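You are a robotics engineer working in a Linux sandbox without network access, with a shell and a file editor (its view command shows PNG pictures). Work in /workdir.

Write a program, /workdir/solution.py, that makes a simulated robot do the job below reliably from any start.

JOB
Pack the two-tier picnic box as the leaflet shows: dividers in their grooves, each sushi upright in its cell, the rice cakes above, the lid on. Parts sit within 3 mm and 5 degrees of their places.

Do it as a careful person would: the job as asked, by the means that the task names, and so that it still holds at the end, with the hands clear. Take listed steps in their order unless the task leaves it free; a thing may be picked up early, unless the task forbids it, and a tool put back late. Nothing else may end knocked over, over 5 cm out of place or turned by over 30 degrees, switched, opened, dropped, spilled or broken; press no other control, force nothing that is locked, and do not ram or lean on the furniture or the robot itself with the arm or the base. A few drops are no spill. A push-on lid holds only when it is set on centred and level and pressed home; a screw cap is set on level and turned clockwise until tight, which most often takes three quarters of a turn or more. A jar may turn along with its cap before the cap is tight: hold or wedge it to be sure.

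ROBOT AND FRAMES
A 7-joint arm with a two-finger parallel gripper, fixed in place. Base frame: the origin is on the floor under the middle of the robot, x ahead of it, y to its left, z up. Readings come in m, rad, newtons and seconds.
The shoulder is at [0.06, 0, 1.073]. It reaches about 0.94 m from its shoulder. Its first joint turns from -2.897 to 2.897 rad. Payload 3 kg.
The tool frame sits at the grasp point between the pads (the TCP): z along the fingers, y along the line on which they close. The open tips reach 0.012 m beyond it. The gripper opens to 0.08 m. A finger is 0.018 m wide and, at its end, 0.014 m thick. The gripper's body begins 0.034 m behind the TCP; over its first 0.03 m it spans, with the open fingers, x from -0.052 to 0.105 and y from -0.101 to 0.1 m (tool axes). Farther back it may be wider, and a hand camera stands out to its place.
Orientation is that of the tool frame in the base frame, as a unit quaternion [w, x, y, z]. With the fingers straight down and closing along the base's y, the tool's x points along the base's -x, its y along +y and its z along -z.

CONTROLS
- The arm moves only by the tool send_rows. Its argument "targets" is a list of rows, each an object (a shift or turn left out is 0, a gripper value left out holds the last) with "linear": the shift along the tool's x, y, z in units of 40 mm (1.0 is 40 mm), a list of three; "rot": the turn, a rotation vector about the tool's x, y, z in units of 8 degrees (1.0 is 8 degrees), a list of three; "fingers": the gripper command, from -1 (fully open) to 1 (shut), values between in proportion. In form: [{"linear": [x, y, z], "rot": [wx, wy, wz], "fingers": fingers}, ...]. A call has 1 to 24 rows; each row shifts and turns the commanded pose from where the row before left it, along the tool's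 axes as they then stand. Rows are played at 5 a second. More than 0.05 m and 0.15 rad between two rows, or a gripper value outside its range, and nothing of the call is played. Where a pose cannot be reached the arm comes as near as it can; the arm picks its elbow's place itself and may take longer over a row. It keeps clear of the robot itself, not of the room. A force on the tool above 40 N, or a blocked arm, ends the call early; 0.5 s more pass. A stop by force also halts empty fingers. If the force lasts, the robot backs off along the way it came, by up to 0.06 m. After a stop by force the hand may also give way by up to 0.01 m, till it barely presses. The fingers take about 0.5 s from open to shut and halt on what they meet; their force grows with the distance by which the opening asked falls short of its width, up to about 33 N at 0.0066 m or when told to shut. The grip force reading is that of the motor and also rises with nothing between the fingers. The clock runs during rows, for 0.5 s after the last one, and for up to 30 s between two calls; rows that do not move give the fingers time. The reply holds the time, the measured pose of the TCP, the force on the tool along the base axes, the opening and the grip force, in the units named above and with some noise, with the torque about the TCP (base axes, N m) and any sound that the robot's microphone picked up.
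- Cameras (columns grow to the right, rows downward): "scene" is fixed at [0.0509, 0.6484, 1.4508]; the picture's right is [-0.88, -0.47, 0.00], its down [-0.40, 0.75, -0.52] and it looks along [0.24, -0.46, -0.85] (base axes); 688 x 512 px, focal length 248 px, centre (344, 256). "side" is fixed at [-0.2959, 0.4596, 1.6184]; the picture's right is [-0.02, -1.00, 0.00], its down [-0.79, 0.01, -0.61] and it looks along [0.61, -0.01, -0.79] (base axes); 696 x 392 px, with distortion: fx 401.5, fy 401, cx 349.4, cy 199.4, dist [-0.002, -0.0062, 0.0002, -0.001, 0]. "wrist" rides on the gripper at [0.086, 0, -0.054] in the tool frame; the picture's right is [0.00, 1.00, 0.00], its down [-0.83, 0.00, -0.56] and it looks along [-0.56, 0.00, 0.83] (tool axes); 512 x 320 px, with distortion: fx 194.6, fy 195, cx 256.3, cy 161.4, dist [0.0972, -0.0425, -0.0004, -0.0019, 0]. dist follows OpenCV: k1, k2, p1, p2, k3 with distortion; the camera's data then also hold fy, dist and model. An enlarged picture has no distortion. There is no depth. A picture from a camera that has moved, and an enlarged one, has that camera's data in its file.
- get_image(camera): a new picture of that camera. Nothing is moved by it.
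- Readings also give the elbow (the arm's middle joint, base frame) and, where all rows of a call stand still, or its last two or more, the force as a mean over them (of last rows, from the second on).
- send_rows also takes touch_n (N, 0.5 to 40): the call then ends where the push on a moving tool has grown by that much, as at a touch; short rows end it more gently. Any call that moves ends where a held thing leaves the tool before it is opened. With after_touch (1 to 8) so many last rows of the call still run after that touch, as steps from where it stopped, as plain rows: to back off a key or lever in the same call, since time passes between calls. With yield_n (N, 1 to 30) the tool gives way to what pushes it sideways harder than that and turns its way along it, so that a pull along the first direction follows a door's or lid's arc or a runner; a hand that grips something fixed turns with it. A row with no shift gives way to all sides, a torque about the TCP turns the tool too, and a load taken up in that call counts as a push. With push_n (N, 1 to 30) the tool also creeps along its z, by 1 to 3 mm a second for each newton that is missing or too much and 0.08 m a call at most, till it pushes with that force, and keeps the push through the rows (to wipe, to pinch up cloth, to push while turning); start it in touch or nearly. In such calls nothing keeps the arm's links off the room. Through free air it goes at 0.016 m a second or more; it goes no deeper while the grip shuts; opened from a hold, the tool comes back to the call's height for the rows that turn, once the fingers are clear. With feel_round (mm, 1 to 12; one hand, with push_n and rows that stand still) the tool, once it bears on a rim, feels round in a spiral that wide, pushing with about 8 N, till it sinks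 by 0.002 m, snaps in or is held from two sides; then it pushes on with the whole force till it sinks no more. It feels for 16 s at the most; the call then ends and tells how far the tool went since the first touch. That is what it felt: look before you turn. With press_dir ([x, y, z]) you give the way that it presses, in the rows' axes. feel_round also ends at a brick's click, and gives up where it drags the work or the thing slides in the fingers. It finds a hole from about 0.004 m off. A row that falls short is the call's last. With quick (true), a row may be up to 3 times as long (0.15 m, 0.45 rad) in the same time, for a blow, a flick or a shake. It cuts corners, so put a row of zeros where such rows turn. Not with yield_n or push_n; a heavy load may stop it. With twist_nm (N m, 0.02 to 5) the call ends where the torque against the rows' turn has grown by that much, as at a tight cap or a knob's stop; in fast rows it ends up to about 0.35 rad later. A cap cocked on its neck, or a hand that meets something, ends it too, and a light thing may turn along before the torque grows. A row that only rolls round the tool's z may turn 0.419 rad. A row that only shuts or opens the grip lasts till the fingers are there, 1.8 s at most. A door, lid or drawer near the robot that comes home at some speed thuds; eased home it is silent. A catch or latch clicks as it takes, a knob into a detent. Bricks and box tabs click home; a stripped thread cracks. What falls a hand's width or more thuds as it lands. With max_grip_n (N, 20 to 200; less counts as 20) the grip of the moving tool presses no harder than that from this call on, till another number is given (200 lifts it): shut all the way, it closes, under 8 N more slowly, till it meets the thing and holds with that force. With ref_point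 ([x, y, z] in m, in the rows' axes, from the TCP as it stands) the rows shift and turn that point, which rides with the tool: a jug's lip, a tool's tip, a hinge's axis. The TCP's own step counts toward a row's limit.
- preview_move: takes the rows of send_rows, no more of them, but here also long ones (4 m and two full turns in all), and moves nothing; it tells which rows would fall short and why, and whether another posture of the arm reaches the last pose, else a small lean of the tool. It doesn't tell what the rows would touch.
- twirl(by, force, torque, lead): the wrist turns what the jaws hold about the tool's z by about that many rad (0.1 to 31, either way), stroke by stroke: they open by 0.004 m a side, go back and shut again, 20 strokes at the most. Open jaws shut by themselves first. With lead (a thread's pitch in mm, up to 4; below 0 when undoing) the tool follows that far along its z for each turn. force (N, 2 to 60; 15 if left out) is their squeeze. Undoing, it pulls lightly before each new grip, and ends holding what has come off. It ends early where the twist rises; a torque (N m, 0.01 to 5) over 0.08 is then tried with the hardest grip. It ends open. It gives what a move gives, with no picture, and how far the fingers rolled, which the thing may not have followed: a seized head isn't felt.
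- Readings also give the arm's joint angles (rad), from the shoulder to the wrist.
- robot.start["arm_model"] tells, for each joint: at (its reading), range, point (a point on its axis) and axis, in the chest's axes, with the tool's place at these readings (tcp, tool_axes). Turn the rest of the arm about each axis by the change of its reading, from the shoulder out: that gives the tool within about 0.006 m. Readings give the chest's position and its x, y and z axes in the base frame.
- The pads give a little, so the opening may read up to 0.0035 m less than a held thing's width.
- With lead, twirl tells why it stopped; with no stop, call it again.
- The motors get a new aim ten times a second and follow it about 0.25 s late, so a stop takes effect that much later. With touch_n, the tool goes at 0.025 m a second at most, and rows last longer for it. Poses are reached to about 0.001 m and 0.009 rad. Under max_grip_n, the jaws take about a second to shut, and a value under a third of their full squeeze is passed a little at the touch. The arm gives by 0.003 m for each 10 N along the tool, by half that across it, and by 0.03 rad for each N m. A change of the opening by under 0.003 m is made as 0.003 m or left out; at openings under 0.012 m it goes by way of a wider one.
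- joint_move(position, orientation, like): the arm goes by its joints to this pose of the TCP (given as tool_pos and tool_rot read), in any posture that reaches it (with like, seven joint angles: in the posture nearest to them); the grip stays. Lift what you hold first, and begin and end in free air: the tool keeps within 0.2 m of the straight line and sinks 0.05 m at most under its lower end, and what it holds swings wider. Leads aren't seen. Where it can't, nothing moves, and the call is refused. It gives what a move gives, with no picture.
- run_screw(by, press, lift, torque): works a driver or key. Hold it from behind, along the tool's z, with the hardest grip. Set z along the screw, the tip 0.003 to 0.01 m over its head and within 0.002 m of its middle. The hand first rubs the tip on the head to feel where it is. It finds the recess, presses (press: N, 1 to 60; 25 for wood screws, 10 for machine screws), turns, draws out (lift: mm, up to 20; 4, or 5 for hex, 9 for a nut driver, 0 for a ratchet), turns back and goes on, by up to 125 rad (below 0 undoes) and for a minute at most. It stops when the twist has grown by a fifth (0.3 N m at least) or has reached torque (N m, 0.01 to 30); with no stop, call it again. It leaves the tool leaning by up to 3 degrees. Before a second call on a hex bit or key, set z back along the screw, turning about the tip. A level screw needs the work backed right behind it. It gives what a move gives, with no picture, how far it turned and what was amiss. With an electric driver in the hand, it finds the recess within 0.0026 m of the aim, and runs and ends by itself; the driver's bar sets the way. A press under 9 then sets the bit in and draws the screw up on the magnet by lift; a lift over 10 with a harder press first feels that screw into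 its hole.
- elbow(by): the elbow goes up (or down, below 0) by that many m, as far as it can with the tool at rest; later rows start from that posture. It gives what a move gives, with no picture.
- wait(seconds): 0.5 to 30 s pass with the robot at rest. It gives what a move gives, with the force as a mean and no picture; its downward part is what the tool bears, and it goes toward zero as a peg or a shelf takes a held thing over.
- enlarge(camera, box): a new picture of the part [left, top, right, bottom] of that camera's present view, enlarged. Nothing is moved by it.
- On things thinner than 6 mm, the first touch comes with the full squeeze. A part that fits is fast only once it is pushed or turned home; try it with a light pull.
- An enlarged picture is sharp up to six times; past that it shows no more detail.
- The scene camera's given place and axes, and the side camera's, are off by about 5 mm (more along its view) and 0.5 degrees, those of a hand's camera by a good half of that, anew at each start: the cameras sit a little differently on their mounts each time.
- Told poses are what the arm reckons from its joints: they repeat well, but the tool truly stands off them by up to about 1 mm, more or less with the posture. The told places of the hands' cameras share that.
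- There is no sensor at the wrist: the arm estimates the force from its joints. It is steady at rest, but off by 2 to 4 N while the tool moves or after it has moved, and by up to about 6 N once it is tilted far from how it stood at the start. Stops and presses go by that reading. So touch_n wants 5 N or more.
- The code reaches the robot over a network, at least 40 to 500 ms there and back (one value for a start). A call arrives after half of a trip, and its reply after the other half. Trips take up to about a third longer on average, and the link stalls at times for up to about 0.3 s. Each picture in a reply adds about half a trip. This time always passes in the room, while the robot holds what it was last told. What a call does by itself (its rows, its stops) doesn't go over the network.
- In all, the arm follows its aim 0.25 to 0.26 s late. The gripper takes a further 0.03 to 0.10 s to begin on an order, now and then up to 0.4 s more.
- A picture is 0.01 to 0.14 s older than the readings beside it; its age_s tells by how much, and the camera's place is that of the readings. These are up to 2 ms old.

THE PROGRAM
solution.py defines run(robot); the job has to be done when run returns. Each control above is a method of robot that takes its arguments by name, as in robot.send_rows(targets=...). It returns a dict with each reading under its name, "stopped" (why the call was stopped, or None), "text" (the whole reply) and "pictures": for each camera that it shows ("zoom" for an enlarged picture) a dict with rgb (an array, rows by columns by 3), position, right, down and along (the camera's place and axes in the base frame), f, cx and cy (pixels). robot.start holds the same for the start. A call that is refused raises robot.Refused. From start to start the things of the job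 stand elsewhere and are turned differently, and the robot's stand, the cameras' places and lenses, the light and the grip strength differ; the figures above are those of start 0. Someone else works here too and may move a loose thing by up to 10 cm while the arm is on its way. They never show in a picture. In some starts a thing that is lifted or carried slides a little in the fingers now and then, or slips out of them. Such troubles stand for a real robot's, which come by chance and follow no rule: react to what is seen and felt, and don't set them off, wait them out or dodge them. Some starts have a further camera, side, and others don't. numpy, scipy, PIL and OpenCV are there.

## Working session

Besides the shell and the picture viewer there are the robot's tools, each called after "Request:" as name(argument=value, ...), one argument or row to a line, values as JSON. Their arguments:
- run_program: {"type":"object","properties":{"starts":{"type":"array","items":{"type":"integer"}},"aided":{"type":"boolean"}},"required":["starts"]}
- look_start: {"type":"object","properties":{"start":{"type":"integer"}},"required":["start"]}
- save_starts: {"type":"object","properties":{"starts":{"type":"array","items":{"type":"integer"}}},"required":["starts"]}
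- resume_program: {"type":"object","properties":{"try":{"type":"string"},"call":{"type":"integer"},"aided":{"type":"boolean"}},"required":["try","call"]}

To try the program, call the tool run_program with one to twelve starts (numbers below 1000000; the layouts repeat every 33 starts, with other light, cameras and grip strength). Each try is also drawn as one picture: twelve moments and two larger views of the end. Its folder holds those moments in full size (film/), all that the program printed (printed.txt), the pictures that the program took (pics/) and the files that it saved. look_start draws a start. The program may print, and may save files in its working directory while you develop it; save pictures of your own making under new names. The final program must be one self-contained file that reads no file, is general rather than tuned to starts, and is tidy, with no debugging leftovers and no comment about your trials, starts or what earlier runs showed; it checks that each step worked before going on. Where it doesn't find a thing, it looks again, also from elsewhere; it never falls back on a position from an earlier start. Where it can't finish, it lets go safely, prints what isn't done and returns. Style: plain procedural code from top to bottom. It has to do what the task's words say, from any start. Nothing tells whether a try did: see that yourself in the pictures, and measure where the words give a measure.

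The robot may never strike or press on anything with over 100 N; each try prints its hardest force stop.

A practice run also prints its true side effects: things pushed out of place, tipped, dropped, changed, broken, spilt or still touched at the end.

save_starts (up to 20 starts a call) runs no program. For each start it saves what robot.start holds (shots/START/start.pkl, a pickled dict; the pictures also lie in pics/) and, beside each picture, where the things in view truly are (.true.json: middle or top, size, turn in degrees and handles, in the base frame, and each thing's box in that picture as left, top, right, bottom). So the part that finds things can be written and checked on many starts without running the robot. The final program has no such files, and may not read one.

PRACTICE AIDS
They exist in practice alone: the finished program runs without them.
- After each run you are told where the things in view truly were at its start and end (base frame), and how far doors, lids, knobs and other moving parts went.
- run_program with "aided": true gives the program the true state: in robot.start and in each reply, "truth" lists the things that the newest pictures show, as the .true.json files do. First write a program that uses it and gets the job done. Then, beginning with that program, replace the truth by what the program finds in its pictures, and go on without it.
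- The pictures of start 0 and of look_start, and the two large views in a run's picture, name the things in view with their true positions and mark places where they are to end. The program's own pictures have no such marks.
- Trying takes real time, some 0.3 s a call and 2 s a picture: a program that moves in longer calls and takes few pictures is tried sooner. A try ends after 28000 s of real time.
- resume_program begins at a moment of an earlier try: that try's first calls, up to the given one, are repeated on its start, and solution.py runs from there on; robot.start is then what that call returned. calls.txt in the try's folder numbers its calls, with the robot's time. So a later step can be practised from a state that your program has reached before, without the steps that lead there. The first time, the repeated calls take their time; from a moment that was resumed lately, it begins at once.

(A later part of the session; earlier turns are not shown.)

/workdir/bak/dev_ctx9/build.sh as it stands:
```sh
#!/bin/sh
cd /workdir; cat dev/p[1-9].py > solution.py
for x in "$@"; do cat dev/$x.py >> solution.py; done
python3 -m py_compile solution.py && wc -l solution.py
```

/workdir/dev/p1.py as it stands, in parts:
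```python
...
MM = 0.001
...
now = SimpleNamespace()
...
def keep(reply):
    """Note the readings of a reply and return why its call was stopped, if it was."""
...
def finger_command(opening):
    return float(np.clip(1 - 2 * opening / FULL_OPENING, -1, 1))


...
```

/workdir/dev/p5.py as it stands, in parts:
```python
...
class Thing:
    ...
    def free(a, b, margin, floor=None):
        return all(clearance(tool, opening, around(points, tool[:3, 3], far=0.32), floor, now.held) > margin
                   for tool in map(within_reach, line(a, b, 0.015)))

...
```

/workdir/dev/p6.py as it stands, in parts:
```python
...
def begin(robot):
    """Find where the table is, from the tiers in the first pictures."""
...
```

```bash
cd /workdir; ls dev
```

```text
ba.py
build.sh
cap.py
cap2.py
common.py
dbg.py
e1.py
e2.py
e3.py
ed.py
inj.py
lastpics.py
lib0.py
meas.py
mont.py
off.py
p1.py
p2.py
p3.py
p4.py
p5.py
p6.py
p6b.py
p7.py
sm.py
vr.py
x1.py
x10.py
x11.py
x12.py
x13.py
x14.py
x15.py
x2.py
x3.py
x4.py
x5.py
x6.py
x7.py
x8.py
x9.py
```

```bash
cd /workdir && ls runs | tr '\n' ' ' | sed 's/_start/:/g' | cut -c1-1500; echo; cat dev/x2.py | head -50; for r in runs/012*; do grep -h EXP $r/log.txt | head -12 | cut -c1-250; break; done
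```

```text
002:1 003:1 004:1 005:16 006:1 007:12 007:2 007:7 008:33 008:36 008:37 008:38 008:39 008:41 008:43 008:44 008:46 008:48 008:49 008:50 009:1 009:4 010:1 010:4 011:1 011:10 011:4 011:9 012:1 012:10 012:4 012:9 013:12 013:13 013:37 013:4 013:42 013:9 014:0 014:12 014:16 014:2 014:3 014:5 014:6 014:8 015:16 015:2 016:37 016:45 016:46 017:16 017:2 017:42 017:46 018:16 018:2 018:42 018:46 019:46 020:16 020:42 020:6 020:8 021:13 021:9 022:13 022:8 023:37 023:8 024:13 024:37 024:8 025:37 025:8 026:13 026:8 027:13 027:34 027:37 028:34 029:34 030:34 031:34 032:34 033:34 034:34 035:34 036:34 036:4 037:34 037:4 038:1 038:13 038:4 038:45 038:9 039:66 039:69 039:71 039:73 039:76 039:77 039:78 039:80 039:81 039:83 039:84 039:85 


def _width(p, th):
    col = FOOD[th.kind][0]
    m = np.zeros_like(p.open_view); cover(p, apply(th.place, hull(th.kind, 4 * MM) if FOOD[th.kind][2] != 'roll' else circle(15 * MM, 27.6 * MM)[0]), m, 1)
    k = (likeness(p, col) > .5) & (m > 0); ys, xs = np.nonzero(k)
    if len(xs) < 20: return 0
    return 100 * xs.std() / ys.std()
def _rows(seq, **k):
    s = keep(now.robot.send_rows(targets=[{'fingers': finger_command(q * MM)} for q in seq], **k))
    return f"{now.opening*1e3:.1f}/{now.squeeze:.1f}" + ('!' if s else '')
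def _mv(seq, **k):
    s = keep(now.robot.send_rows(targets=[{'fingers': finger_command(q * MM), 'linear': [0, 0, 0.006 * (-1) ** i]} for i, q in enumerate(seq)], **k))
    return f"{now.opening*1e3:.1f}/{now.squeeze:.1f}" + ('!' if s else '')
def _do(name):
    g = 20 if name.endswith('20') else 200
    if name.startswith('move'): return _mv([31.5] * 6, max_grip_n=g)
    if name.startswith('still'): return _rows([31.5], max_grip_n=g)
    if name.startswith('slope'): return _mv([38, 37, 36, 35, 34, 33, 32, 31.5, 31.5, 31.5], max_grip_n=g)
def _exp(robot):
    begin(robot); survey(); v = int(abs(now.correction[0, 3]) * 1e7) % 6
    N = ['move', 'move20', 'still20', 'still', 'slope', 'hold']; n = dict(roll=v, dome=v, cake=v)
    for th in sorted(loose(*FOOD), key=lambda t: bearing(centre(t) - now.shoulder)):
        sh = FOOD[th.kind][2]
        if length((centre(th) - now.shoulder)[:2]) > 0.77 or sh == 'cake': continue
        try: examine(th)
        except Trouble: continue
        if tilt(th.place) > 6 * DEG: continue
        th.place[:3, :3] = np.eye(3); name = N[n[sh] % 6]; n[sh] += 1; tip = 10.5 if sh == 'dome' else 16
        TT = np.array([pose(th.place[:3, 3] + (tip + 12) * MM * UP, hand(h * DEG)) for h in range(0, 360, 10)])
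        i = best_tool(TT, 0, 0.048, around(obstacles(th), centre(th)), 8 * MM, 4 * MM)[1]
        if i is None: continue
        T = TT[i]; travel(raised(T, 0.045), 0.048); follow(line(now.tool, T, 0.012)); settle(T); _rows([38.5]); _rows([38.5])
        w = [_width(look(th), th)]; o = []
        for i in range(6 if name == 'hold' else 30):
            if name == 'hold':
                o.append(_do('still'))
                for _ in range(4):
                    keep(now.robot.wait(seconds=2)); o.append(f"({now.opening*1e3:.1f}/{now.squeeze:.1f})")
            else: o.append(_do(name))
            follow([T], 0.0385); 
            if i % 3 == 2:
                _rows([38.5]); w.append(_width(look(th), th))
                if w[-1] < 0.972 * w[0]: break
        _log('TRIAL', th.kind, name, len(o), 'w', np.array(w), *o)
        _rows([48], max_grip_n=200); rise(0.05)
_run = _exp
```

```bash
cd /workdir && for x in x9 x10; do echo == $x; cat dev/$x.py | head -40; done; for r in runs/025* runs/026*; do echo $r; grep -h EXP $r/log.txt | head -9 | cut -c1-330; done | head -40
```

```text
== x9

def _tz(th):
    take(); T = [t for t in _S.truth if th.kind in t['name']]
    if not T: return ''
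    c = apply(carried(), extent(th.kind).mean(0)); t = min(T, key=lambda t: length(np.array(t['centre']) - c))
    return np.round((np.array(t['centre']) - c) * 1e3 @ now.tool[:3, :3], 1), t['tilt']
def _gap(want):
    ask, seen = want, []
    for i in range(8):
        set_opening(ask); seen.append(round(now.opening * 1e3, 1))
        if abs(now.opening - want) < 0.35 * MM: break
        ask -= 0.7 * (now.opening - want); set_opening(want + (6 + 1.1 * i) * MM)
    return seen
def _exp(robot):
    begin(robot); survey(); rng = np.random.default_rng(1); now.outline = [centre(t)[:2] for t in now.things]
    order = lambda t: abs(length((centre(t) - now.shoulder)[:2]) - 0.55)
    for th in sorted(loose('pink', 'green'), key=order)[:3] + sorted(loose('tuna', 'salmon', 'egg'), key=order)[:3] + sorted(loose('cucumber', 'plum'), key=order)[:2]:
      for less, speed in [(0, 1), (0, 0.5), (0.8, 1), (0, 2)]:
        try:
            pics = examine(th)
            if tilt(th.place) > 0.1: break
            tg = Target(None, pose(th.place[:3, 3], np.eye(3)))
            cost, place, grip = plan(th, tg)
            if grip is None: break
            tool = place @ grip.tool; off = rng.normal(0, 0.7, 2) * MM; tool = nudged(tool, [*off, 0, 0, 0, 0])
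            travel(backed(tool, 0.03), grip.wide); seen = _gap(grip.hold + (0.4 - less) * MM)
            follow(line(now.tool, backed(tool, 0.016), 0.005)); settle(backed(tool, 0.016)); keep(robot.wait(seconds=0.5)); f0 = now.force
            st = follow(line(now.tool, tool, speed * MM), touch_n=7); m = miss(tool)[0]; keep(robot.wait(seconds=0.5)); f1 = now.force - f0; o1, s1 = now.opening, now.squeeze
            if st:
                st2 = follow(line(now.tool, tool, 0.5 * MM), touch_n=7); st = f'STOP {m*1e3:.1f} then {miss(tool)[0]*1e3:.1f}'
            now.held, now.grip, now.release = th, inverse(place) @ now.tool, grip.release; now.grip[1, 3] = 0
            rise(0.035); keep(robot.wait(seconds=0.5)); tz = _tz(th)
            try: check_grip()
            finally: _log('EXP', th.kind, f'v{speed} {seen} F{f1[2]:.1f} {st or "ok"} open {o1*1e3:.1f} {now.opening*1e3:.1f} sq {s1:.1f} {now.squeeze:.1f}', *tz, f"g{_S.recs[-1]['share']:.2f}", np.round((inverse(_S.recs[-1]['start']) @ _S.recs[-1]['place'])[:3, 3] * 1e3, 1))
            set_down(tg)
        except Trouble as e:
            _log('EXP trouble', e)
            if now.held: let_go()
            break
_run = _exp
== x10

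def _exp(robot):
    begin(robot); survey(); now.outline = [centre(t)[:2] for t in now.things]; done = {'cake': 0, 'dome': 0}
    order = lambda t: abs(length((centre(t) - now.shoulder)[:2]) - 0.55)
    for th in sorted(loose('pink', 'green', 'tuna', 'salmon', 'egg'), key=order):
        try:
            shape = FOOD[th.kind][2]
            if done[shape] >= 2: continue
            pics = examine(th)
            if tilt(th.place) > 0.1: continue
            tg = Target(None, pose(th.place[:3, 3], np.eye(3))); cost, place, grip = plan(th, tg)
            if grip is None: continue
            tool = place @ grip.tool; travel(backed(tool, 0.03), grip.wide); follow(line(now.tool, tool, 0.005)); settle(tool)
            W = 41.2 if shape == 'cake' else 33.4; back = (14, 4.5)[done[shape]]; done[shape] += 1
            for d in (1.6, 0.4, -0.4, -1.0, -1.6, -2.2):
                out = []
                for i in range(6):
                    set_opening((W + d + back) * MM)
                    st = set_opening((W + d) * MM); o = now.opening * 1e3; s = now.squeeze; keep(robot.wait(seconds=0.5))
                    out.append(f'{"*" if st else ""}{o:.1f}' + (f'>{now.opening*1e3:.1f}' if abs(now.opening * 1e3 - o) > .25 else '') + f'/{(s + now.squeeze) / 2:.1f}')
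                _log('EXP', th.kind, f'from+{back} ask {W + d:.1f}:', *out)
            set_opening(grip.wide); rise(0.05)
        except Trouble as e:
            _log('EXP trouble', e)
_run = _exp
runs/025_start37
[  95.0 c50 p23] EXP trouble the green piece is not where it was
[ 124.7 c69 p28] EXP green v1 [40.2] F1.7 STOP 12.8 then 10.3 open 40.2 40.2 sq 0.4 0.0 g0.00 [0. 0. 0.]
[ 124.7 c69 p28] EXP trouble the green piece is not in the fingers
[ 157.5 c87 p33] EXP pink v1 [40.2] F0.2 STOP 12.1 then 0.6 open 40.2 40.2 sq 0.8 0.1 g0.00 [0. 0. 0.]
[ 157.5 c87 p33] EXP trouble the pink piece is not in the fingers
[ 205.2 c118 p38] EXP salmon v1 [30.8, 32.0, 30.8, 32.0, 30.8, 32.0, 30.8, 32.0] F0.9 ok open 44.9 44.9 sq 0.0 0.1 [ 0.2 -2.9 35. ] 0 g0.00 [0. 0. 0.]
[ 205.2 c118 p38] EXP trouble the salmon piece is not in the fingers
[ 252.1 c151 p43] EXP egg v1 [30.8, 32.0, 30.8, 32.0, 30.8, 32.0, 30.8, 32.0] F2.0 ok open 44.9 44.9 sq 0.0 0.0 [-1.8  0.6 34.6] 0 g0.00 [0. 0. 0.]
[ 252.1 c151 p43] EXP trouble the egg piece is not in the fingers
runs/025_start8
[ 118.5 c68 p30] EXP green v1 [40.0] F1.7 STOP 11.5 then 10.7 open 40.0 39.6 sq 2.0 0.1 g0.78 [ -6.8  -0.1 -10.2]
[ 121.2 c70 p31] EXP trouble the green piece is not in the fingers
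[ 151.0 c90 p36] EXP pink v1 [39.6] F2.0 STOP 12.7 then 10.6 open 39.8 39.6 sq 0.6 0.0 g0.00 [0. 0. 0.]
[ 151.0 c90 p36] EXP trouble the pink piece is not in the fingers
[ 183.3 c110 p41] EXP egg v1 [31.5] F2.2 STOP 4.9 then 1.3 open 31.7 31.3 sq 0.2 1.2 [-2.  -0.  -0.3] 0 g0.83 [-0.5  0.   0.5]
[ 226.1 c138 p47] EXP egg v0.5 [31.1] F0.1 ok open 31.3 31.3 sq 1.0 1.8 [ 0.5 -2.8  0. ] 0 g0.81 [-0.8  0.1 -0.4]
[ 281.5 c180 p53] EXP egg v1 [31.1, 29.9, 31.1, 29.9, 31.1, 31.1, 29.9, 31.1] F0.4 ok open 43.9 43.9 sq 0.1 0.1 [-0.6  1.1 35.4] 0 g0.00 [0.7 0.  4. ]
[ 281.5 c180 p53] EXP trouble the egg piece is not in the fingers
[ 308.0 c197 p58] EXP tuna v1 [31.1] F0.8 ok open 31.3 31.3 sq 1.0 1.3 [ 0.2 -2.9 -0.2] 0 g0.46 [-0.1  0.  -2.9]
runs/026_start13
[ 113.6 c74 p24] EXP pink from+14 ask 42.8: 41.2>43.8/0.9 42.4/0.2 42.8/0.3 42.8/0.2 43.2/0.2 43.8>37.4/6.6
[ 132.2 c92 p24] EXP pink from+14 ask 41.6: 40.4/1.0 *40.2/1.2 *41.4/1.1 *41.6/0.8 *40.4/1.1 41.6/0.9
[ 151.0 c110 p24] EXP pink from+14 ask 40.8: 41.0/0.9 *40.0/1.4 *40.8/0.7 *39.8/1.1 *39.6/1.5 *40.8/0.2
[ 170.5 c128 p24] EXP pink from+14 ask 40.2: *40.2/0.8 *39.6/1.2 *40.2/0.6 *39.6/1.0 *39.4/1.2 *39.4/1.1
[ 189.8 c146 p24] EXP pink from+14 ask 39.6: 39.6/1.4 *39.2/1.6 *39.2>39.6/0.7 *38.8/1.6 *38.8/1.2 *38.8/1.1
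[ 208.4 c164 p24] EXP pink from+14 ask 39.0: *38.0/1.8 *38.2/1.4 *37.8/2.0 39.2/1.5 *38.4/1.0 *38.4/1.6
[ 245.6 c194 p27] EXP salmon from+14 ask 35.0: 35.0/0.1 35.0/0.2 35.0/0.1 35.0/0.1 35.0/0.1 35.0/0.1
[ 263.8 c212 p27] EXP salmon from+14 ask 33.8: 34.0/0.1 34.0/0.2 34.0/0.0 34.0/0.1 34.0/0.0 34.0/0.1
[ 292.4 c230 p27] EXP salmon from+14 ask 33.0: 33.2/0.2 33.2/0.5 33.2/0.3 33.6/0.2 33.6/0.1 33.6/0.0
runs/026_start8
[ 115.9 c68 p25] EXP egg from+14 ask 35.0: 35.0/0.1 35.0/0.1 35.0/0.0 35.0/0.1 35.0/0.1 35.0/0.0
[ 136.6 c86 p25] EXP egg from+14 ask 33.8: 34.0/0.1 34.0/0.1 34.0/0.1 34.0/0.1 34.0/0.1 34.0/0.2
[ 167.9 c104 p25] EXP egg from+14 ask 33.0: 33.1/0.4 33.1/0.6 33.4/0.2 33.4/0.1 33.4/0.4 32.9/0.0
[ 190.0 c122 p25] EXP egg from+14 ask 32.4: 32.2/0.7 32.2/0.3 32.2/0.7 32.4/0.3 32.2/0.2 32.4/0.1
[ 211.3 c140 p25] EXP egg from+14 ask 31.8: 31.5/0.6 31.5/0.5 31.7/0.3 31.7/0.1 32.0/0.5 32.0/0.5
[ 232.5 c158 p25] EXP egg from+14 ask 31.2: 31.1/0.9 31.3/0.9 29.4/1.3 29.4/1.0 29.9/1.4 31.1/1.1
[ 286.1 c195 p31] EXP tuna from+4.5 ask 35.0: 35.0/0.1 35.0/0.1 35.0/0.1 35.0/0.1 35.0/0.1 35.0/0.0
[ 306.3 c213 p31] EXP tuna from+4.5 ask 33.8: 34.0/0.1 34.0/0.1 34.0/0.1 34.0/0.1 34.0/0.1 34.0/0.1
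[ 332.1 c231 p31] EXP tuna from+4.5 ask 33.0: 33.1/0.6 32.9/0.1 33.1/0.4 32.9/0.1 33.1/0.1 33.1/0.6
```

```bash
cd /workdir && for r in runs/026*; do echo $r; grep -h EXP $r/log.txt | cut -d']' -f2- | sed 's/ EXP //; s/from//; s/ask //' ; done; for r in runs/013_start{4,9,12}; do echo $r; grep -h TRIAL $r/log.txt | cut -d']' -f2- | cut -c1-330 | head -4; done
```

```text
runs/026_start13
pink +14 42.8: 41.2>43.8/0.9 42.4/0.2 42.8/0.3 42.8/0.2 43.2/0.2 43.8>37.4/6.6
pink +14 41.6: 40.4/1.0 *40.2/1.2 *41.4/1.1 *41.6/0.8 *40.4/1.1 41.6/0.9
pink +14 40.8: 41.0/0.9 *40.0/1.4 *40.8/0.7 *39.8/1.1 *39.6/1.5 *40.8/0.2
pink +14 40.2: *40.2/0.8 *39.6/1.2 *40.2/0.6 *39.6/1.0 *39.4/1.2 *39.4/1.1
pink +14 39.6: 39.6/1.4 *39.2/1.6 *39.2>39.6/0.7 *38.8/1.6 *38.8/1.2 *38.8/1.1
pink +14 39.0: *38.0/1.8 *38.2/1.4 *37.8/2.0 39.2/1.5 *38.4/1.0 *38.4/1.6
salmon +14 35.0: 35.0/0.1 35.0/0.2 35.0/0.1 35.0/0.1 35.0/0.1 35.0/0.1
salmon +14 33.8: 34.0/0.1 34.0/0.2 34.0/0.0 34.0/0.1 34.0/0.0 34.0/0.1
salmon +14 33.0: 33.2/0.2 33.2/0.5 33.2/0.3 33.6/0.2 33.6/0.1 33.6/0.0
salmon +14 32.4: 31.8/0.1 32.2/0.6 32.2/0.1 32.2/0.2 32.4/0.2 32.4/0.3
salmon +14 31.8: 31.6/0.5 31.8/0.1 30.0/1.5 30.0/1.5 30.0/1.1 30.0/1.5
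salmon +14 31.2: 31.4/1.1 *29.8/1.8 *31.2/0.9 31.2/0.8 *29.8/1.8 *31.2/1.0
egg +4.5 35.0: 35.0/0.1 35.0/0.2 35.0/0.1 35.0/0.1 35.0/0.1 35.0/0.1
egg +4.5 33.8: 34.0/0.0 34.0/0.0 34.0/0.1 34.0/0.0 34.0/0.1 34.0/0.1
egg +4.5 33.0: 33.2/0.3 33.2/0.6 33.6/0.1 33.6/0.1 33.6/0.1 33.6/0.1
egg +4.5 32.4: 32.6/0.2 32.8/0.2 32.0/0.3 32.2/0.5 32.2/0.6 32.4/0.3
egg +4.5 31.8: 31.6/0.7 31.6/0.6 31.8/0.6 31.6/0.1 31.6/0.5 31.6/0.6
egg +4.5 31.2: 31.0/0.6 31.2/0.8 31.2/0.6 29.6>32.2/1.2 26.4>31.2/7.1 31.2/0.8
pink +4.5 42.8: 42.6/0.6 42.8/0.6 42.8/0.2 42.4/0.2 42.8/0.5 42.8/0.6
pink +4.5 41.6: *40.8/1.2 *40.8/1.8 *41.2>41.6/0.6 *40.8/1.1 *40.8/1.5 *41.6/0.2
pink +4.5 40.8: *40.8/0.6 *39.8/1.4 *39.8/1.8 *39.8/1.9 *40.2/1.5 *40.0/1.5
pink +4.5 40.2: 40.6/1.7 *39.2/2.0 *39.6/1.7 *39.2/2.3 40.4/1.2 *40.2>40.6/0.7
pink +4.5 39.6: *37.8>35.2/10.3 *38.8/2.1 *38.8/1.5 39.6>39.2/2.0 39.6/1.4 *38.8/1.9
pink +4.5 39.0: 39.4/1.4 *36.8>38.0/3.1 39.2/1.3 *37.6/2.5 *37.6/2.6 39.2/1.2
runs/026_start8
egg +14 35.0: 35.0/0.1 35.0/0.1 35.0/0.0 35.0/0.1 35.0/0.1 35.0/0.0
egg +14 33.8: 34.0/0.1 34.0/0.1 34.0/0.1 34.0/0.1 34.0/0.1 34.0/0.2
egg +14 33.0: 33.1/0.4 33.1/0.6 33.4/0.2 33.4/0.1 33.4/0.4 32.9/0.0
egg +14 32.4: 32.2/0.7 32.2/0.3 32.2/0.7 32.4/0.3 32.2/0.2 32.4/0.1
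egg +14 31.8: 31.5/0.6 31.5/0.5 31.7/0.3 31.7/0.1 32.0/0.5 32.0/0.5
egg +14 31.2: 31.1/0.9 31.3/0.9 29.4/1.3 29.4/1.0 29.9/1.4 31.1/1.1
tuna +4.5 35.0: 35.0/0.1 35.0/0.1 35.0/0.1 35.0/0.1 35.0/0.1 35.0/0.0
tuna +4.5 33.8: 34.0/0.1 34.0/0.1 34.0/0.1 34.0/0.1 34.0/0.1 34.0/0.1
tuna +4.5 33.0: 33.1/0.6 32.9/0.1 33.1/0.4 32.9/0.1 33.1/0.1 33.1/0.6
tuna +4.5 32.4: 32.2/0.6 32.4/0.2 32.4/0.1 32.4/0.3 32.7/0.2 32.7/1.0
tuna +4.5 31.8: 32.0/0.8 32.9>31.3/0.3 29.9/1.1 29.9/1.3 30.1/1.7 30.4>30.1/1.9
tuna +4.5 31.2: *29.9/2.1 *31.1/0.7 31.5/0.9 *29.9/1.4 *31.1/1.1 31.3/0.6
green +14 42.8: 43.0/0.3 43.2>42.6/0.6 42.8/0.6 43.0/0.6 43.0/0.6 43.2/0.9
green +14 41.6: 41.4/0.9 41.6/0.5 40.3/0.9 *41.4/0.6 *41.6/0.9 40.3/1.4
green +14 40.8: 40.0/1.3 *39.8/1.9 *39.6/1.7 40.9/0.9 *39.8/1.5 *39.8/1.6
green +14 40.2: *40.3/1.2 *39.8/1.2 39.1/1.9 *39.3/1.6 *39.6/1.9 *39.8/1.4
green +14 39.6: *39.8/0.3 *38.4/1.2 39.8/0.9 38.2/1.5 *39.3/0.7 *39.6/0.7
green +14 39.0: 38.9/1.0 39.1/1.1 38.0/1.9 *38.2/1.5 *38.2/1.0 *38.2/1.4
pink +4.5 42.8: 43.2>42.6/0.0 42.6/1.1 42.8/0.8 42.8/0.2 43.0/0.7 43.2/0.1
pink +4.5 41.6: *40.7/1.2 41.6/0.8 *42.1>41.6/0.0 *40.0/1.5 40.3>39.8/1.9 40.0/1.4
pink +4.5 40.8: *40.0/1.2 *39.8/1.5 40.9/0.7 *39.8/1.5 40.9/0.7 *40.5/0.2
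pink +4.5 40.2: *39.3/1.4 *39.6>39.3/1.6 *39.8/0.6 *40.3/0.3 *39.8/0.6 *40.3/0.9
pink +4.5 39.6: *39.6>39.3/0.9 39.8/0.9 *39.1/1.1 *38.6/1.2 *38.9/1.1 *38.9/1.4
pink +4.5 39.0: 39.3/1.2 *38.4/1.3 *38.9/1.5 39.3/1.1 *38.2/1.6 *38.9/0.3
runs/013_start4
 TRIAL egg move20 30 w [136.1 135.  136.1 141.7 140.3 137.5 139.4 136.  140.7 139.7 137.2] 30.8/1.7! 30.7/1.4! 31.0/1.4! 31.0/1.3! 31.0/1.1! 30.8/1.1! 31.7/1.0 31.0/1.6! 30.8/1.5! 31.0/1.6! 30.8/1.8! 30.8/1.6! 30.8/1.3! 31.7/0.6 30.7/1.7 31.0/1.1! 30.8/1.4! 30.7/1.6 30.7/1.3! 30.8/1.5! 31.7/1.2 30.7/1.3 30.7/1.9! 30.8/1.6! 31.7/
 TRIAL plum move20 30 w [169.9 167.1 166.6 166.7 168.3 167.8 167.9 167.7 166.6 167.3 169.5] 31.7/1.2 32.8/0.2 32.8/0.0 32.8/0.1 32.8/0.0 32.0/0.1 31.8/0.1 32.0/1.6 33.0/0.0 33.0/0.0 33.0/0.0 33.0/0.2 33.0/0.2 33.0/0.2 31.7/2.0 32.8/0.1 32.8/0.0 32.8/0.1 32.8/0.1 32.8/0.1 32.8/0.0 32.8/0.1 32.8/0.1 32.0/0.6 32.6/0.0 32.6/0.1 32.6
 TRIAL cucumber still20 9 w [157.2 153.9 156.9 152.5] 30.6/1.1! 31.9/0.1 31.7/1.9! 32.8/0.0 32.8/0.1 32.8/0.0 30.0/1.8 33.0/0.0 33.0/0.0
 TRIAL egg still20 30 w [128.5 127.8 128.1 127.4 127.7 127.4 127.5 127.2 127.8 127.9 128.4] 31.4/0.8 30.8/1.7! 31.2/2.0 30.8/1.9! 31.0/1.7! 31.0/1.5! 30.7/1.4! 31.0/1.7! 31.9/1.6 31.0/1.2! 31.9/1.2 31.2/2.5 31.0/1.5! 31.0/2.0! 31.0/1.4! 31.0/1.7! 31.0/1.5! 31.0/1.2! 31.0/2.0! 31.9/1.2 31.0/1.6! 31.2/2.5 31.6/1.9 30.7/1.2! 31.0/1
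runs/013_start9
 TRIAL tuna slope 3 w [133.4 126.6] 31.7/2.8 31.7/0.7 29.5/2.1!
 TRIAL egg hold 30 w [127.9 125.  122.8] 30.8/1.3! (30.8/1.0) (30.6/1.2) (30.8/1.5) (30.6/1.9) 32.1/1.3 (31.7/1.0) (31.7/1.1) (31.7/1.0) (31.7/0.5) 30.8/7.3 (31.7/0.2) (31.7/0.8) (31.7/0.4) (31.7/0.3) 31.9/0.0 (31.5/0.6) (31.5/0.1) (31.5/0.9) (31.5/1.0) 31.7/0.9 (31.7/1.0) (31.7/0.4) (31.7/0.0) (31.7/0.6) 31.9/0.3 (31.9/0.6) (31
 TRIAL cucumber slope 30 w [151.1 150.1 149.5 148.9 149.4 148.7 148.8 148.2 148.6 148.  149.4] 30.8/1.7! 31.7/1.0 31.7/0.1! 30.4/1.7 31.5/1.5 31.9/0.0 33.0/0.0 33.0/0.1 33.0/0.1 33.0/0.0 33.0/0.1 33.0/0.0 33.0/0.0 33.0/0.1 33.0/0.1 33.0/0.0 33.0/0.0 33.0/0.1 33.0/0.1 33.0/0.2 33.0/0.0 33.0/0.1 33.0/0.0 33.0/0.1 33.0/0.0 33.0/0.1
 TRIAL tuna move 3 w [128.7 124.1] 30.8/1.6! 31.5/1.8! 31.7/0.2
runs/013_start12
 TRIAL tuna move 3 w [118.1 114.1] 30.7/2.0! 30.8/1.8! 32.0/0.0!
 TRIAL egg move20 3 w [133.8 127.3] 31.0/1.1! 31.9/0.0! 31.1/0.6
 TRIAL plum move 3 w [152.5 145.5] 31.1/0.4! 31.4/0.9 31.4/0.4
 TRIAL cucumber move20 30 w [160.3 163.6 160.9 164.7 165.1 164.2 163.7 163.  161.8 162.1 161.3] 30.8/1.5! 31.1/1.4! 30.7/1.9 31.1/1.3! 30.8/1.5! 31.1/1.3! 30.9/1.2! 31.2/1.0! 30.9/1.2 31.5/1.1! 30.9/0.9! 30.4/1.8 30.9/1.1! 30.4/1.5 30.8/1.3! 31.2/1.2! 30.8/1.3! 31.1/1.6! 30.8/1.2 31.7/1.2 31.0/1.2! 30.7/1.5 31.2/1.9 30.1/1.4 30.
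```

```bash
cd /workdir && cat > dev/x16.py <<'E'

def _exp(robot):
    begin(robot); rng = np.random.default_rng(0); out = []
    def go(a, **k):
        t = _S.t; keep(robot.send_rows(targets=[{'fingers': finger_command(a * MM)}], **k)); out.append((a, now.opening * 1e3, now.squeeze, _S.t - t))
    for a in np.arange(29, 35.1, 0.25): go(48); go(a)
    for a in np.arange(29, 35.1, 0.25): go(80); go(a)
    for a in np.arange(29, 35.1, 0.25): go(a + 5); go(a)
    for a in np.arange(40, 44.1, 0.25): go(58); go(a)
    for d in (0.5, 1, 1.4, 1.6, 2, 2.5, 3, 3.5): go(48); go(36); go(36 - d)
    _pickle.dump(out, open('free.pkl', 'wb'))
_run = _exp
E
cat dev/build.sh; dev/build.sh dbg x16
```

```text
#!/bin/sh
cd /workdir; cat dev/p[1-9]*.py > solution.py
for x in "$@"; do cat dev/$x.py >> solution.py; done
python3 -m py_compile solution.py && wc -l solution.py
2408 solution.py
```

Request:
run_program(
  starts=[66,81],
  aided=true,
)

```text
start 66: the program ran to its end; ended at 239 s after 208 calls; force stops 0; side effects: none; picture: runs/040_start66/film.png
truly, at the start (base frame, m): lower tier middle [0.548, 0.477, 0.767], turned -45.0 degrees; upper tier middle [0.839, 0.325, 0.765], turned -132.0 degrees; picnic box lid middle [0.431, 0.695, 0.754], turned -51.0 degrees; long notched divider middle [0.462, 0.392, 0.756], turned -45.0 degrees; long notched divider middle [0.443, 0.372, 0.756], turned -45.0 degrees; short notched divider middle [0.423, 0.352, 0.756], turned -45.0 degrees; short notched divider middle [0.403, 0.332, 0.756], turned -45.0 degrees; plain divider middle [0.383, 0.313, 0.756], turned -45.0 degrees; salmon sushi middle [0.247, 0.744, 0.754], turned 139.0 degrees; salmon sushi middle [0.061, 0.641, 0.754], turned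 1.0 degrees; tuna sushi middle [0.163, 0.491, 0.754], turned -77.0 degrees; tuna sushi middle [0.217, 0.459, 0.754], turned -59.0 degrees; egg sushi middle [0.224, 0.537, 0.764], turned -61.0 degrees; egg sushi middle [0.284, 0.557, 0.764], turned 5.0 degrees; cucumber roll middle [0.238, 0.817, 0.753], turned -75.0 degrees; cucumber roll middle [0.121, 0.552, 0.753], turned -130.0 degrees
truly, at the end (base frame, m): lower tier middle [0.548, 0.477, 0.767], turned -45.0 degrees; upper tier middle [0.839, 0.325, 0.765], turned -132.0 degrees; picnic box lid middle [0.431, 0.695, 0.754], turned -51.0 degrees; long notched divider middle [0.462, 0.392, 0.756], turned -45.0 degrees; long notched divider middle [0.443, 0.372, 0.756], turned -45.0 degrees; short notched divider middle [0.423, 0.352, 0.756], turned -45.0 degrees; short notched divider middle [0.403, 0.332, 0.756], turned -45.0 degrees; plain divider middle [0.383, 0.313, 0.756], turned -45.0 degrees; salmon sushi middle [0.247, 0.744, 0.754], turned 139.0 degrees; salmon sushi middle [0.061, 0.641, 0.754], turned 1.0 degrees; tuna sushi middle [0.163, 0.491, 0.754], turned -77.0 degrees; tuna sushi middle [0.217, 0.459, 0.754], turned -59.0 degrees; egg sushi middle [0.224, 0.537, 0.764], turned -61.0 degrees; egg sushi middle [0.284, 0.557, 0.764], turned 5.0 degrees; cucumber roll middle [0.238, 0.817, 0.753], turned -75.0 degrees; cucumber roll middle [0.121, 0.552, 0.753], turned -130.0 degrees

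start 81: the program ran to its end; ended at 250 s after 208 calls; force stops 0; side effects: none; picture: runs/040_start81/film.png
truly, at the start (base frame, m): lower tier middle [0.69, 0.336, 0.767], turned -45.0 degrees; upper tier middle [0.913, 0.162, 0.765], turned -39.0 degrees; picnic box lid middle [0.539, 0.541, 0.754], turned -138.0 degrees; long notched divider middle [0.605, 0.249, 0.756], turned -45.0 degrees; long notched divider middle [0.584, 0.23, 0.756], turned -45.0 degrees; short notched divider middle [0.564, 0.211, 0.756], turned -45.0 degrees; short notched divider middle [0.545, 0.191, 0.756], turned -45.0 degrees; plain divider middle [0.525, 0.171, 0.756], turned -45.0 degrees; salmon sushi middle [0.443, 0.414, 0.764], turned -172.0 degrees; salmon sushi middle [0.335, 0.589, 0.754], turned 105.0 degrees; tuna sushi middle [0.446, 0.328, 0.764], turned 122.0 degrees; tuna sushi middle [0.62, 0.111, 0.754], turned -43.0 degrees; egg sushi middle [0.262, 0.508, 0.758], turned 6.0 degrees; egg sushi middle [0.335, 0.423, 0.764], turned -62.0 degrees; cucumber roll middle [0.452, 0.643, 0.753], turned -103.0 degrees; cucumber roll middle [0.431, 0.256, 0.758], turned -124.0 degrees
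truly, at the end (base frame, m): lower tier middle [0.69, 0.336, 0.767], turned -45.0 degrees; upper tier middle [0.913, 0.162, 0.765], turned -39.0 degrees; picnic box lid middle [0.539, 0.541, 0.754], turned -138.0 degrees; long notched divider middle [0.605, 0.249, 0.756], turned -45.0 degrees; long notched divider middle [0.584, 0.23, 0.756], turned -45.0 degrees; short notched divider middle [0.564, 0.211, 0.756], turned -45.0 degrees; short notched divider middle [0.545, 0.191, 0.756], turned -45.0 degrees; plain divider middle [0.525, 0.171, 0.756], turned -45.0 degrees; salmon sushi middle [0.443, 0.414, 0.764], turned -172.0 degrees; salmon sushi middle [0.335, 0.589, 0.754], turned 105.0 degrees; tuna sushi middle [0.446, 0.328, 0.764], turned 122.0 degrees; tuna sushi middle [0.62, 0.111, 0.754], turned -43.0 degrees; egg sushi middle [0.262, 0.508, 0.758], turned 6.0 degrees; egg sushi middle [0.335, 0.423, 0.764], turned -62.0 degrees; cucumber roll middle [0.452, 0.643, 0.753], turned -103.0 degrees; cucumber roll middle [0.431, 0.256, 0.758], turned -124.0 degrees
```

```bash
cd /workdir && python3 - <<'E'
import pickle,numpy as np
for s in (66,81):
    o=np.array(pickle.load(open(f'runs/040_start{s}/free.pkl','rb')))
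    for name,a in (('48',o[:50]),('80',o[50:100]),('+5',o[100:150]),('58',o[150:184])):
        print(s,name,' '.join(f'{x[1]:.1f}' for x in a[1::2]),'| from',np.unique(a[::2,1].round(1))[:6] if name!='+5' else '', 't',np.unique(a[1::2,3].round(1)))
    print(' '.join(f'{x[0]:.1f}>{x[1]:.1f}' for x in o[184:] if x[0]<40))
print(np.arange(29,35.1,.25))
E
```

```text
66 48 29.1 29.1 30.1 30.1 30.1 30.1 30.1 31.0 31.0 31.0 31.9 31.9 31.9 31.9 31.9 32.9 32.9 32.9 34.1 34.1 34.1 34.1 34.1 35.0 35.0 | from [48.] t [1.  1.2]
66 80 28.8 29.5 29.8 30.4 30.4 30.4 30.4 30.4 31.6 31.6 31.6 31.9 31.6 32.5 32.5 32.5 33.5 33.5 33.2 33.8 33.8 34.4 34.7 35.0 35.0 | from [79.4 79.7 80. ] t [1.2 1.4 1.6]
66 +5 28.8 28.8 29.8 29.8 29.8 29.8 31.0 31.0 31.0 31.0 31.9 31.9 31.9 31.9 32.9 32.9 32.9 32.9 33.8 33.8 33.8 33.8 35.0 35.0 35.0 | from  t [1.  1.2 1.4]
66 58 40.0 40.0 40.9 40.9 40.9 40.9 41.8 41.8 41.8 41.8 42.8 42.8 42.8 42.8 44.0 44.0 44.0 | from [58.] t [1.  1.2 1.4]
36.0>36.0 35.5>36.0 36.0>36.0 35.0>36.0 36.0>36.0 34.6>36.0 36.0>36.0 34.4>36.0 36.0>36.0 34.0>32.9 36.0>36.0 33.5>32.9 36.0>36.0 33.0>32.9 36.0>36.0 32.5>32.9
81 48 29.2 29.2 29.9 29.9 29.9 29.9 29.9 31.0 31.0 31.0 32.0 32.0 32.0 32.0 32.0 33.1 33.1 33.1 33.8 33.8 33.8 33.8 33.8 34.9 34.9 | from [47.9] t [1.  1.1 1.2 1.3]
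81 80 28.4 29.2 29.5 29.5 30.2 30.2 30.2 31.3 31.3 31.3 31.3 32.0 32.0 32.4 32.4 33.1 33.1 33.1 33.1 34.2 34.2 33.8 34.6 34.2 35.3 | from [79.6 79.9] t [1.1 1.2 1.3 1.4 1.5 1.6]
81 +5 29.5 29.5 29.5 29.5 30.2 30.2 30.2 30.2 31.3 31.3 31.3 31.3 32.4 32.4 32.4 32.4 33.5 33.5 33.5 33.5 34.6 34.6 34.6 34.6 35.3 | from  t [1.  1.1 1.2 1.3]
81 58 40.3 40.3 40.3 40.3 41.4 41.4 41.4 41.4 42.5 42.5 42.5 42.5 43.6 43.6 43.6 43.6 44.3 | from [58.3] t [1.  1.1 1.2 1.3]
36.0>36.4 35.5>36.4 36.0>36.4 35.0>36.4 36.0>36.4 34.6>33.5 36.0>36.4 34.4>33.5 36.0>36.4 34.0>33.5 36.0>36.4 33.5>33.5 36.0>36.4 33.0>33.5 36.0>36.4 32.5>32.4
[29.   29.25 29.5  29.75 30.   30.25 30.5  30.75 31.   31.25 31.5  31.75
 32.   32.25 32.5  32.75 33.   33.25 33.5  33.75 34.   34.25 34.5  34.75
 35.  ]
```

```bash
cd /workdir
awk '/c4[5-9][0-9] p|c5[0-3][0-9] p/' runs/039_start77/log.txt | cut -c1-175 | grep -v TROUBLE | head -36
```

```text
[ 645.4 c453 p129]    fit refit lower share 0.99 d[-0.3  0.3  0. ] r[-0.   0.  -0.1] ERR[-0.8  0.5  0.6] tilt0 dyaw0.1
[ 645.4 c454 p130]    fit inspect egg share 0.82 d[0.2 0.2 0. ] r[ 0. -0. -0.] ERR[0.3 0.1 0.7] tilt0
[ 645.4 c454 p130]   inspect -> [-0.4  0.3  0. ] y44.9 t0.0 share 0.82 (0.1s)
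[ 645.4 c454 p130]  pack ==================== ('upper', 'lower', 0, 0, 47, 0)
[ 653.4 c458 p132]    fit examine upper share 1.00 d[-0.1  0.1  0. ] r[-0.  -0.   0.1] ERR[-0.4 -0.3  0.7] tilt0 dyaw0.3
[ 653.4 c458 p132]   plan -> 0.0 lean 0 at [  0.  -80.5  46. ] worldlean 0 (0.0s)
[ 655.7 c460 p133]    fit pick upper share 1.00 d[-0.  0.  0.] r[-0.  0.  0.] ERR[-0.4 -0.3  0.7] tilt0 dyaw0.3
[ 655.7 c460 p133]    fit pick upper share 0.97 d[-0.   0.1  0. ] r[-0.  0.  0.] ERR[-0.4 -0.3  0.7] tilt0 dyaw0.3
[ 663.9 c468 p134]    fit check_grip upper share 1.00 d[ 0.  -0.4  0. ] r[ 0.1 -0.   0.4] ERR[-1.4  1.4  2.7] tilt1 dyaw-0.2
[ 663.9 c468 p134]   pick -> opening 5.0 squeeze 24.1 (0.1s)
[ 668.5 c470 p135]    fit refit lower share 1.00 d[ 0.3 -0.3 -0. ] r[ 0.  -0.  -0.2] ERR[-0.8  0.1  0.6] tilt0 dyaw-0.1
[ 671.5 c472 p136]    fit check_grip upper share 0.82 d[ 0.  -0.1  0. ] r[ 0.  -0.   0.1] ERR[-1.1  1.7  6.3] tilt1 dyaw0.8
[ 678.3 c477 p136]    STOP send_rows 12 {'touch_n': 10} stopped in row 8: the force on the tool changed by as much as was asked; the commanded pose now lies on the ro F [-1.8 
[ 679.7 c479 p137]    fit check_grip upper share 1.00 d[ 0.  -0.1  0. ] r[0.  0.  0.1] ERR[-1.1  1.5  6.3] tilt1 dyaw-0.0
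[ 683.1 c481 p138]    fit refit lower share 1.00 d[ 0.1 -0.1  0. ] r[ 0.  -0.  -0.1] ERR[-0.8 -0.   0.6] tilt0 dyaw-0.2
[ 686.1 c483 p139]    fit check_grip upper share 0.82 d[0.  0.1 0. ] r[-0.  -0.  -0.1] ERR[-1.4  1.4  6.5] tilt1 dyaw-0.1
[ 692.9 c488 p139]    STOP send_rows 12 {'touch_n': 10} stopped in row 8: the force on the tool changed by as much as was asked; the commanded pose now lies on the ro F [-1.5 
[ 694.3 c490 p140]    fit check_grip upper share 0.82 d[ 0. -0.  0.] r[ 0. -0. -0.] ERR[-1.2  1.4  6.6] tilt1 dyaw0.7
[ 697.7 c492 p141]    fit refit lower share 1.00 d[ 0.  -0.1 -0. ] r[ 0. -0. -0.] ERR[-0.9 -0.1  0.6] tilt0 dyaw-0.3
[ 700.7 c494 p142]    fit check_grip upper share 0.82 d[0. 0. 0.] r[-0. -0. -0.] ERR[-0.9  1.4  7.2] tilt2 dyaw0.7
[ 707.7 c499 p142]    STOP send_rows 12 {'touch_n': 10} stopped in row 8: the force on the tool changed by as much as was asked; the commanded pose now lies on the ro F [-0.7 
[ 709.1 c501 p143]    fit check_grip upper share 0.94 d[ 0.  -0.1  0. ] r[ 0.  -0.   0.1] ERR[-1.2  1.6  6.7] tilt1 dyaw0.5
[ 712.5 c503 p144]    fit refit lower share 1.00 d[ 0.1 -0.7  0. ] r[ 0.  -0.  -0.3] ERR[-0.3  0.3  0.6] tilt0 dyaw-0.6
[ 715.5 c505 p145]    fit check_grip upper share 0.88 d[ 0. -0.  0.] r[-0. -0.  0.] ERR[-1.2  0.9  7.3] tilt2 dyaw0.5
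[ 721.5 c509 p145]    STOP send_rows 12 {'touch_n': 10} stopped in row 7: the force on the tool changed by as much as was asked; the commanded pose now lies on the ro F [-1.7 
[ 722.9 c511 p146]    fit check_grip upper share 0.88 d[0. 0. 0.] r[-0. -0. -0.] ERR[-1.6  0.8  6.8] tilt1 dyaw0.5
[ 726.3 c513 p147]    fit refit lower share 1.00 d[0.2 0.1 0. ] r[-0.   0.  -0.1] ERR[-0.1 -0.8  0.6] tilt0 dyaw-0.7
[ 729.3 c515 p148]    fit check_grip upper share 0.88 d[0. 0. 0.] r[-0. -0.  0.] ERR[-1.4  1.5  7. ] tilt1 dyaw0.3
[ 735.4 c520 p148]    STOP send_rows 12 {'touch_n': 10} stopped in row 5: the force on the tool changed by as much as was asked; the commanded pose now lies on the ro F [-1.5 
[ 736.8 c522 p149]    fit check_grip upper share 0.94 d[0. 0. 0.] r[-0.  -0.  -0.1] ERR[-1.4  1.1  6.9] tilt1 dyaw0.3
[ 740.4 c524 p150]    fit refit lower share 1.00 d[-0.  0. -0.] r[ 0. -0.  0.] ERR[-0.1 -0.7  0.6] tilt0 dyaw-0.7
[ 743.4 c526 p151]    fit check_grip upper share 0.88 d[ 0.  -0.1  0. ] r[ 0.  -0.   0.1] ERR[-1.1  1.1  7.2] tilt2 dyaw0.4
[ 749.0 c530 p151]    STOP send_rows 12 {'touch_n': 10} stopped in row 7: the force on the tool changed by as much as was asked; the commanded pose now lies on the ro F [-2.6 
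[ 750.4 c532 p152]    fit check_grip upper share 1.00 d[ 0. -0.  0.] r[0. 0. 0.] ERR[-1.8  1.5  6.9] tilt1 dyaw0.4
[ 750.4 c532 p152]  put_away 
[ 753.8 c534 p153]    fit check_grip upper share 0.94 d[0. 0. 0.] r[-0.  -0.  -0.1] ERR[-1.8  1.3  6.9] tilt1 dyaw0.1
```

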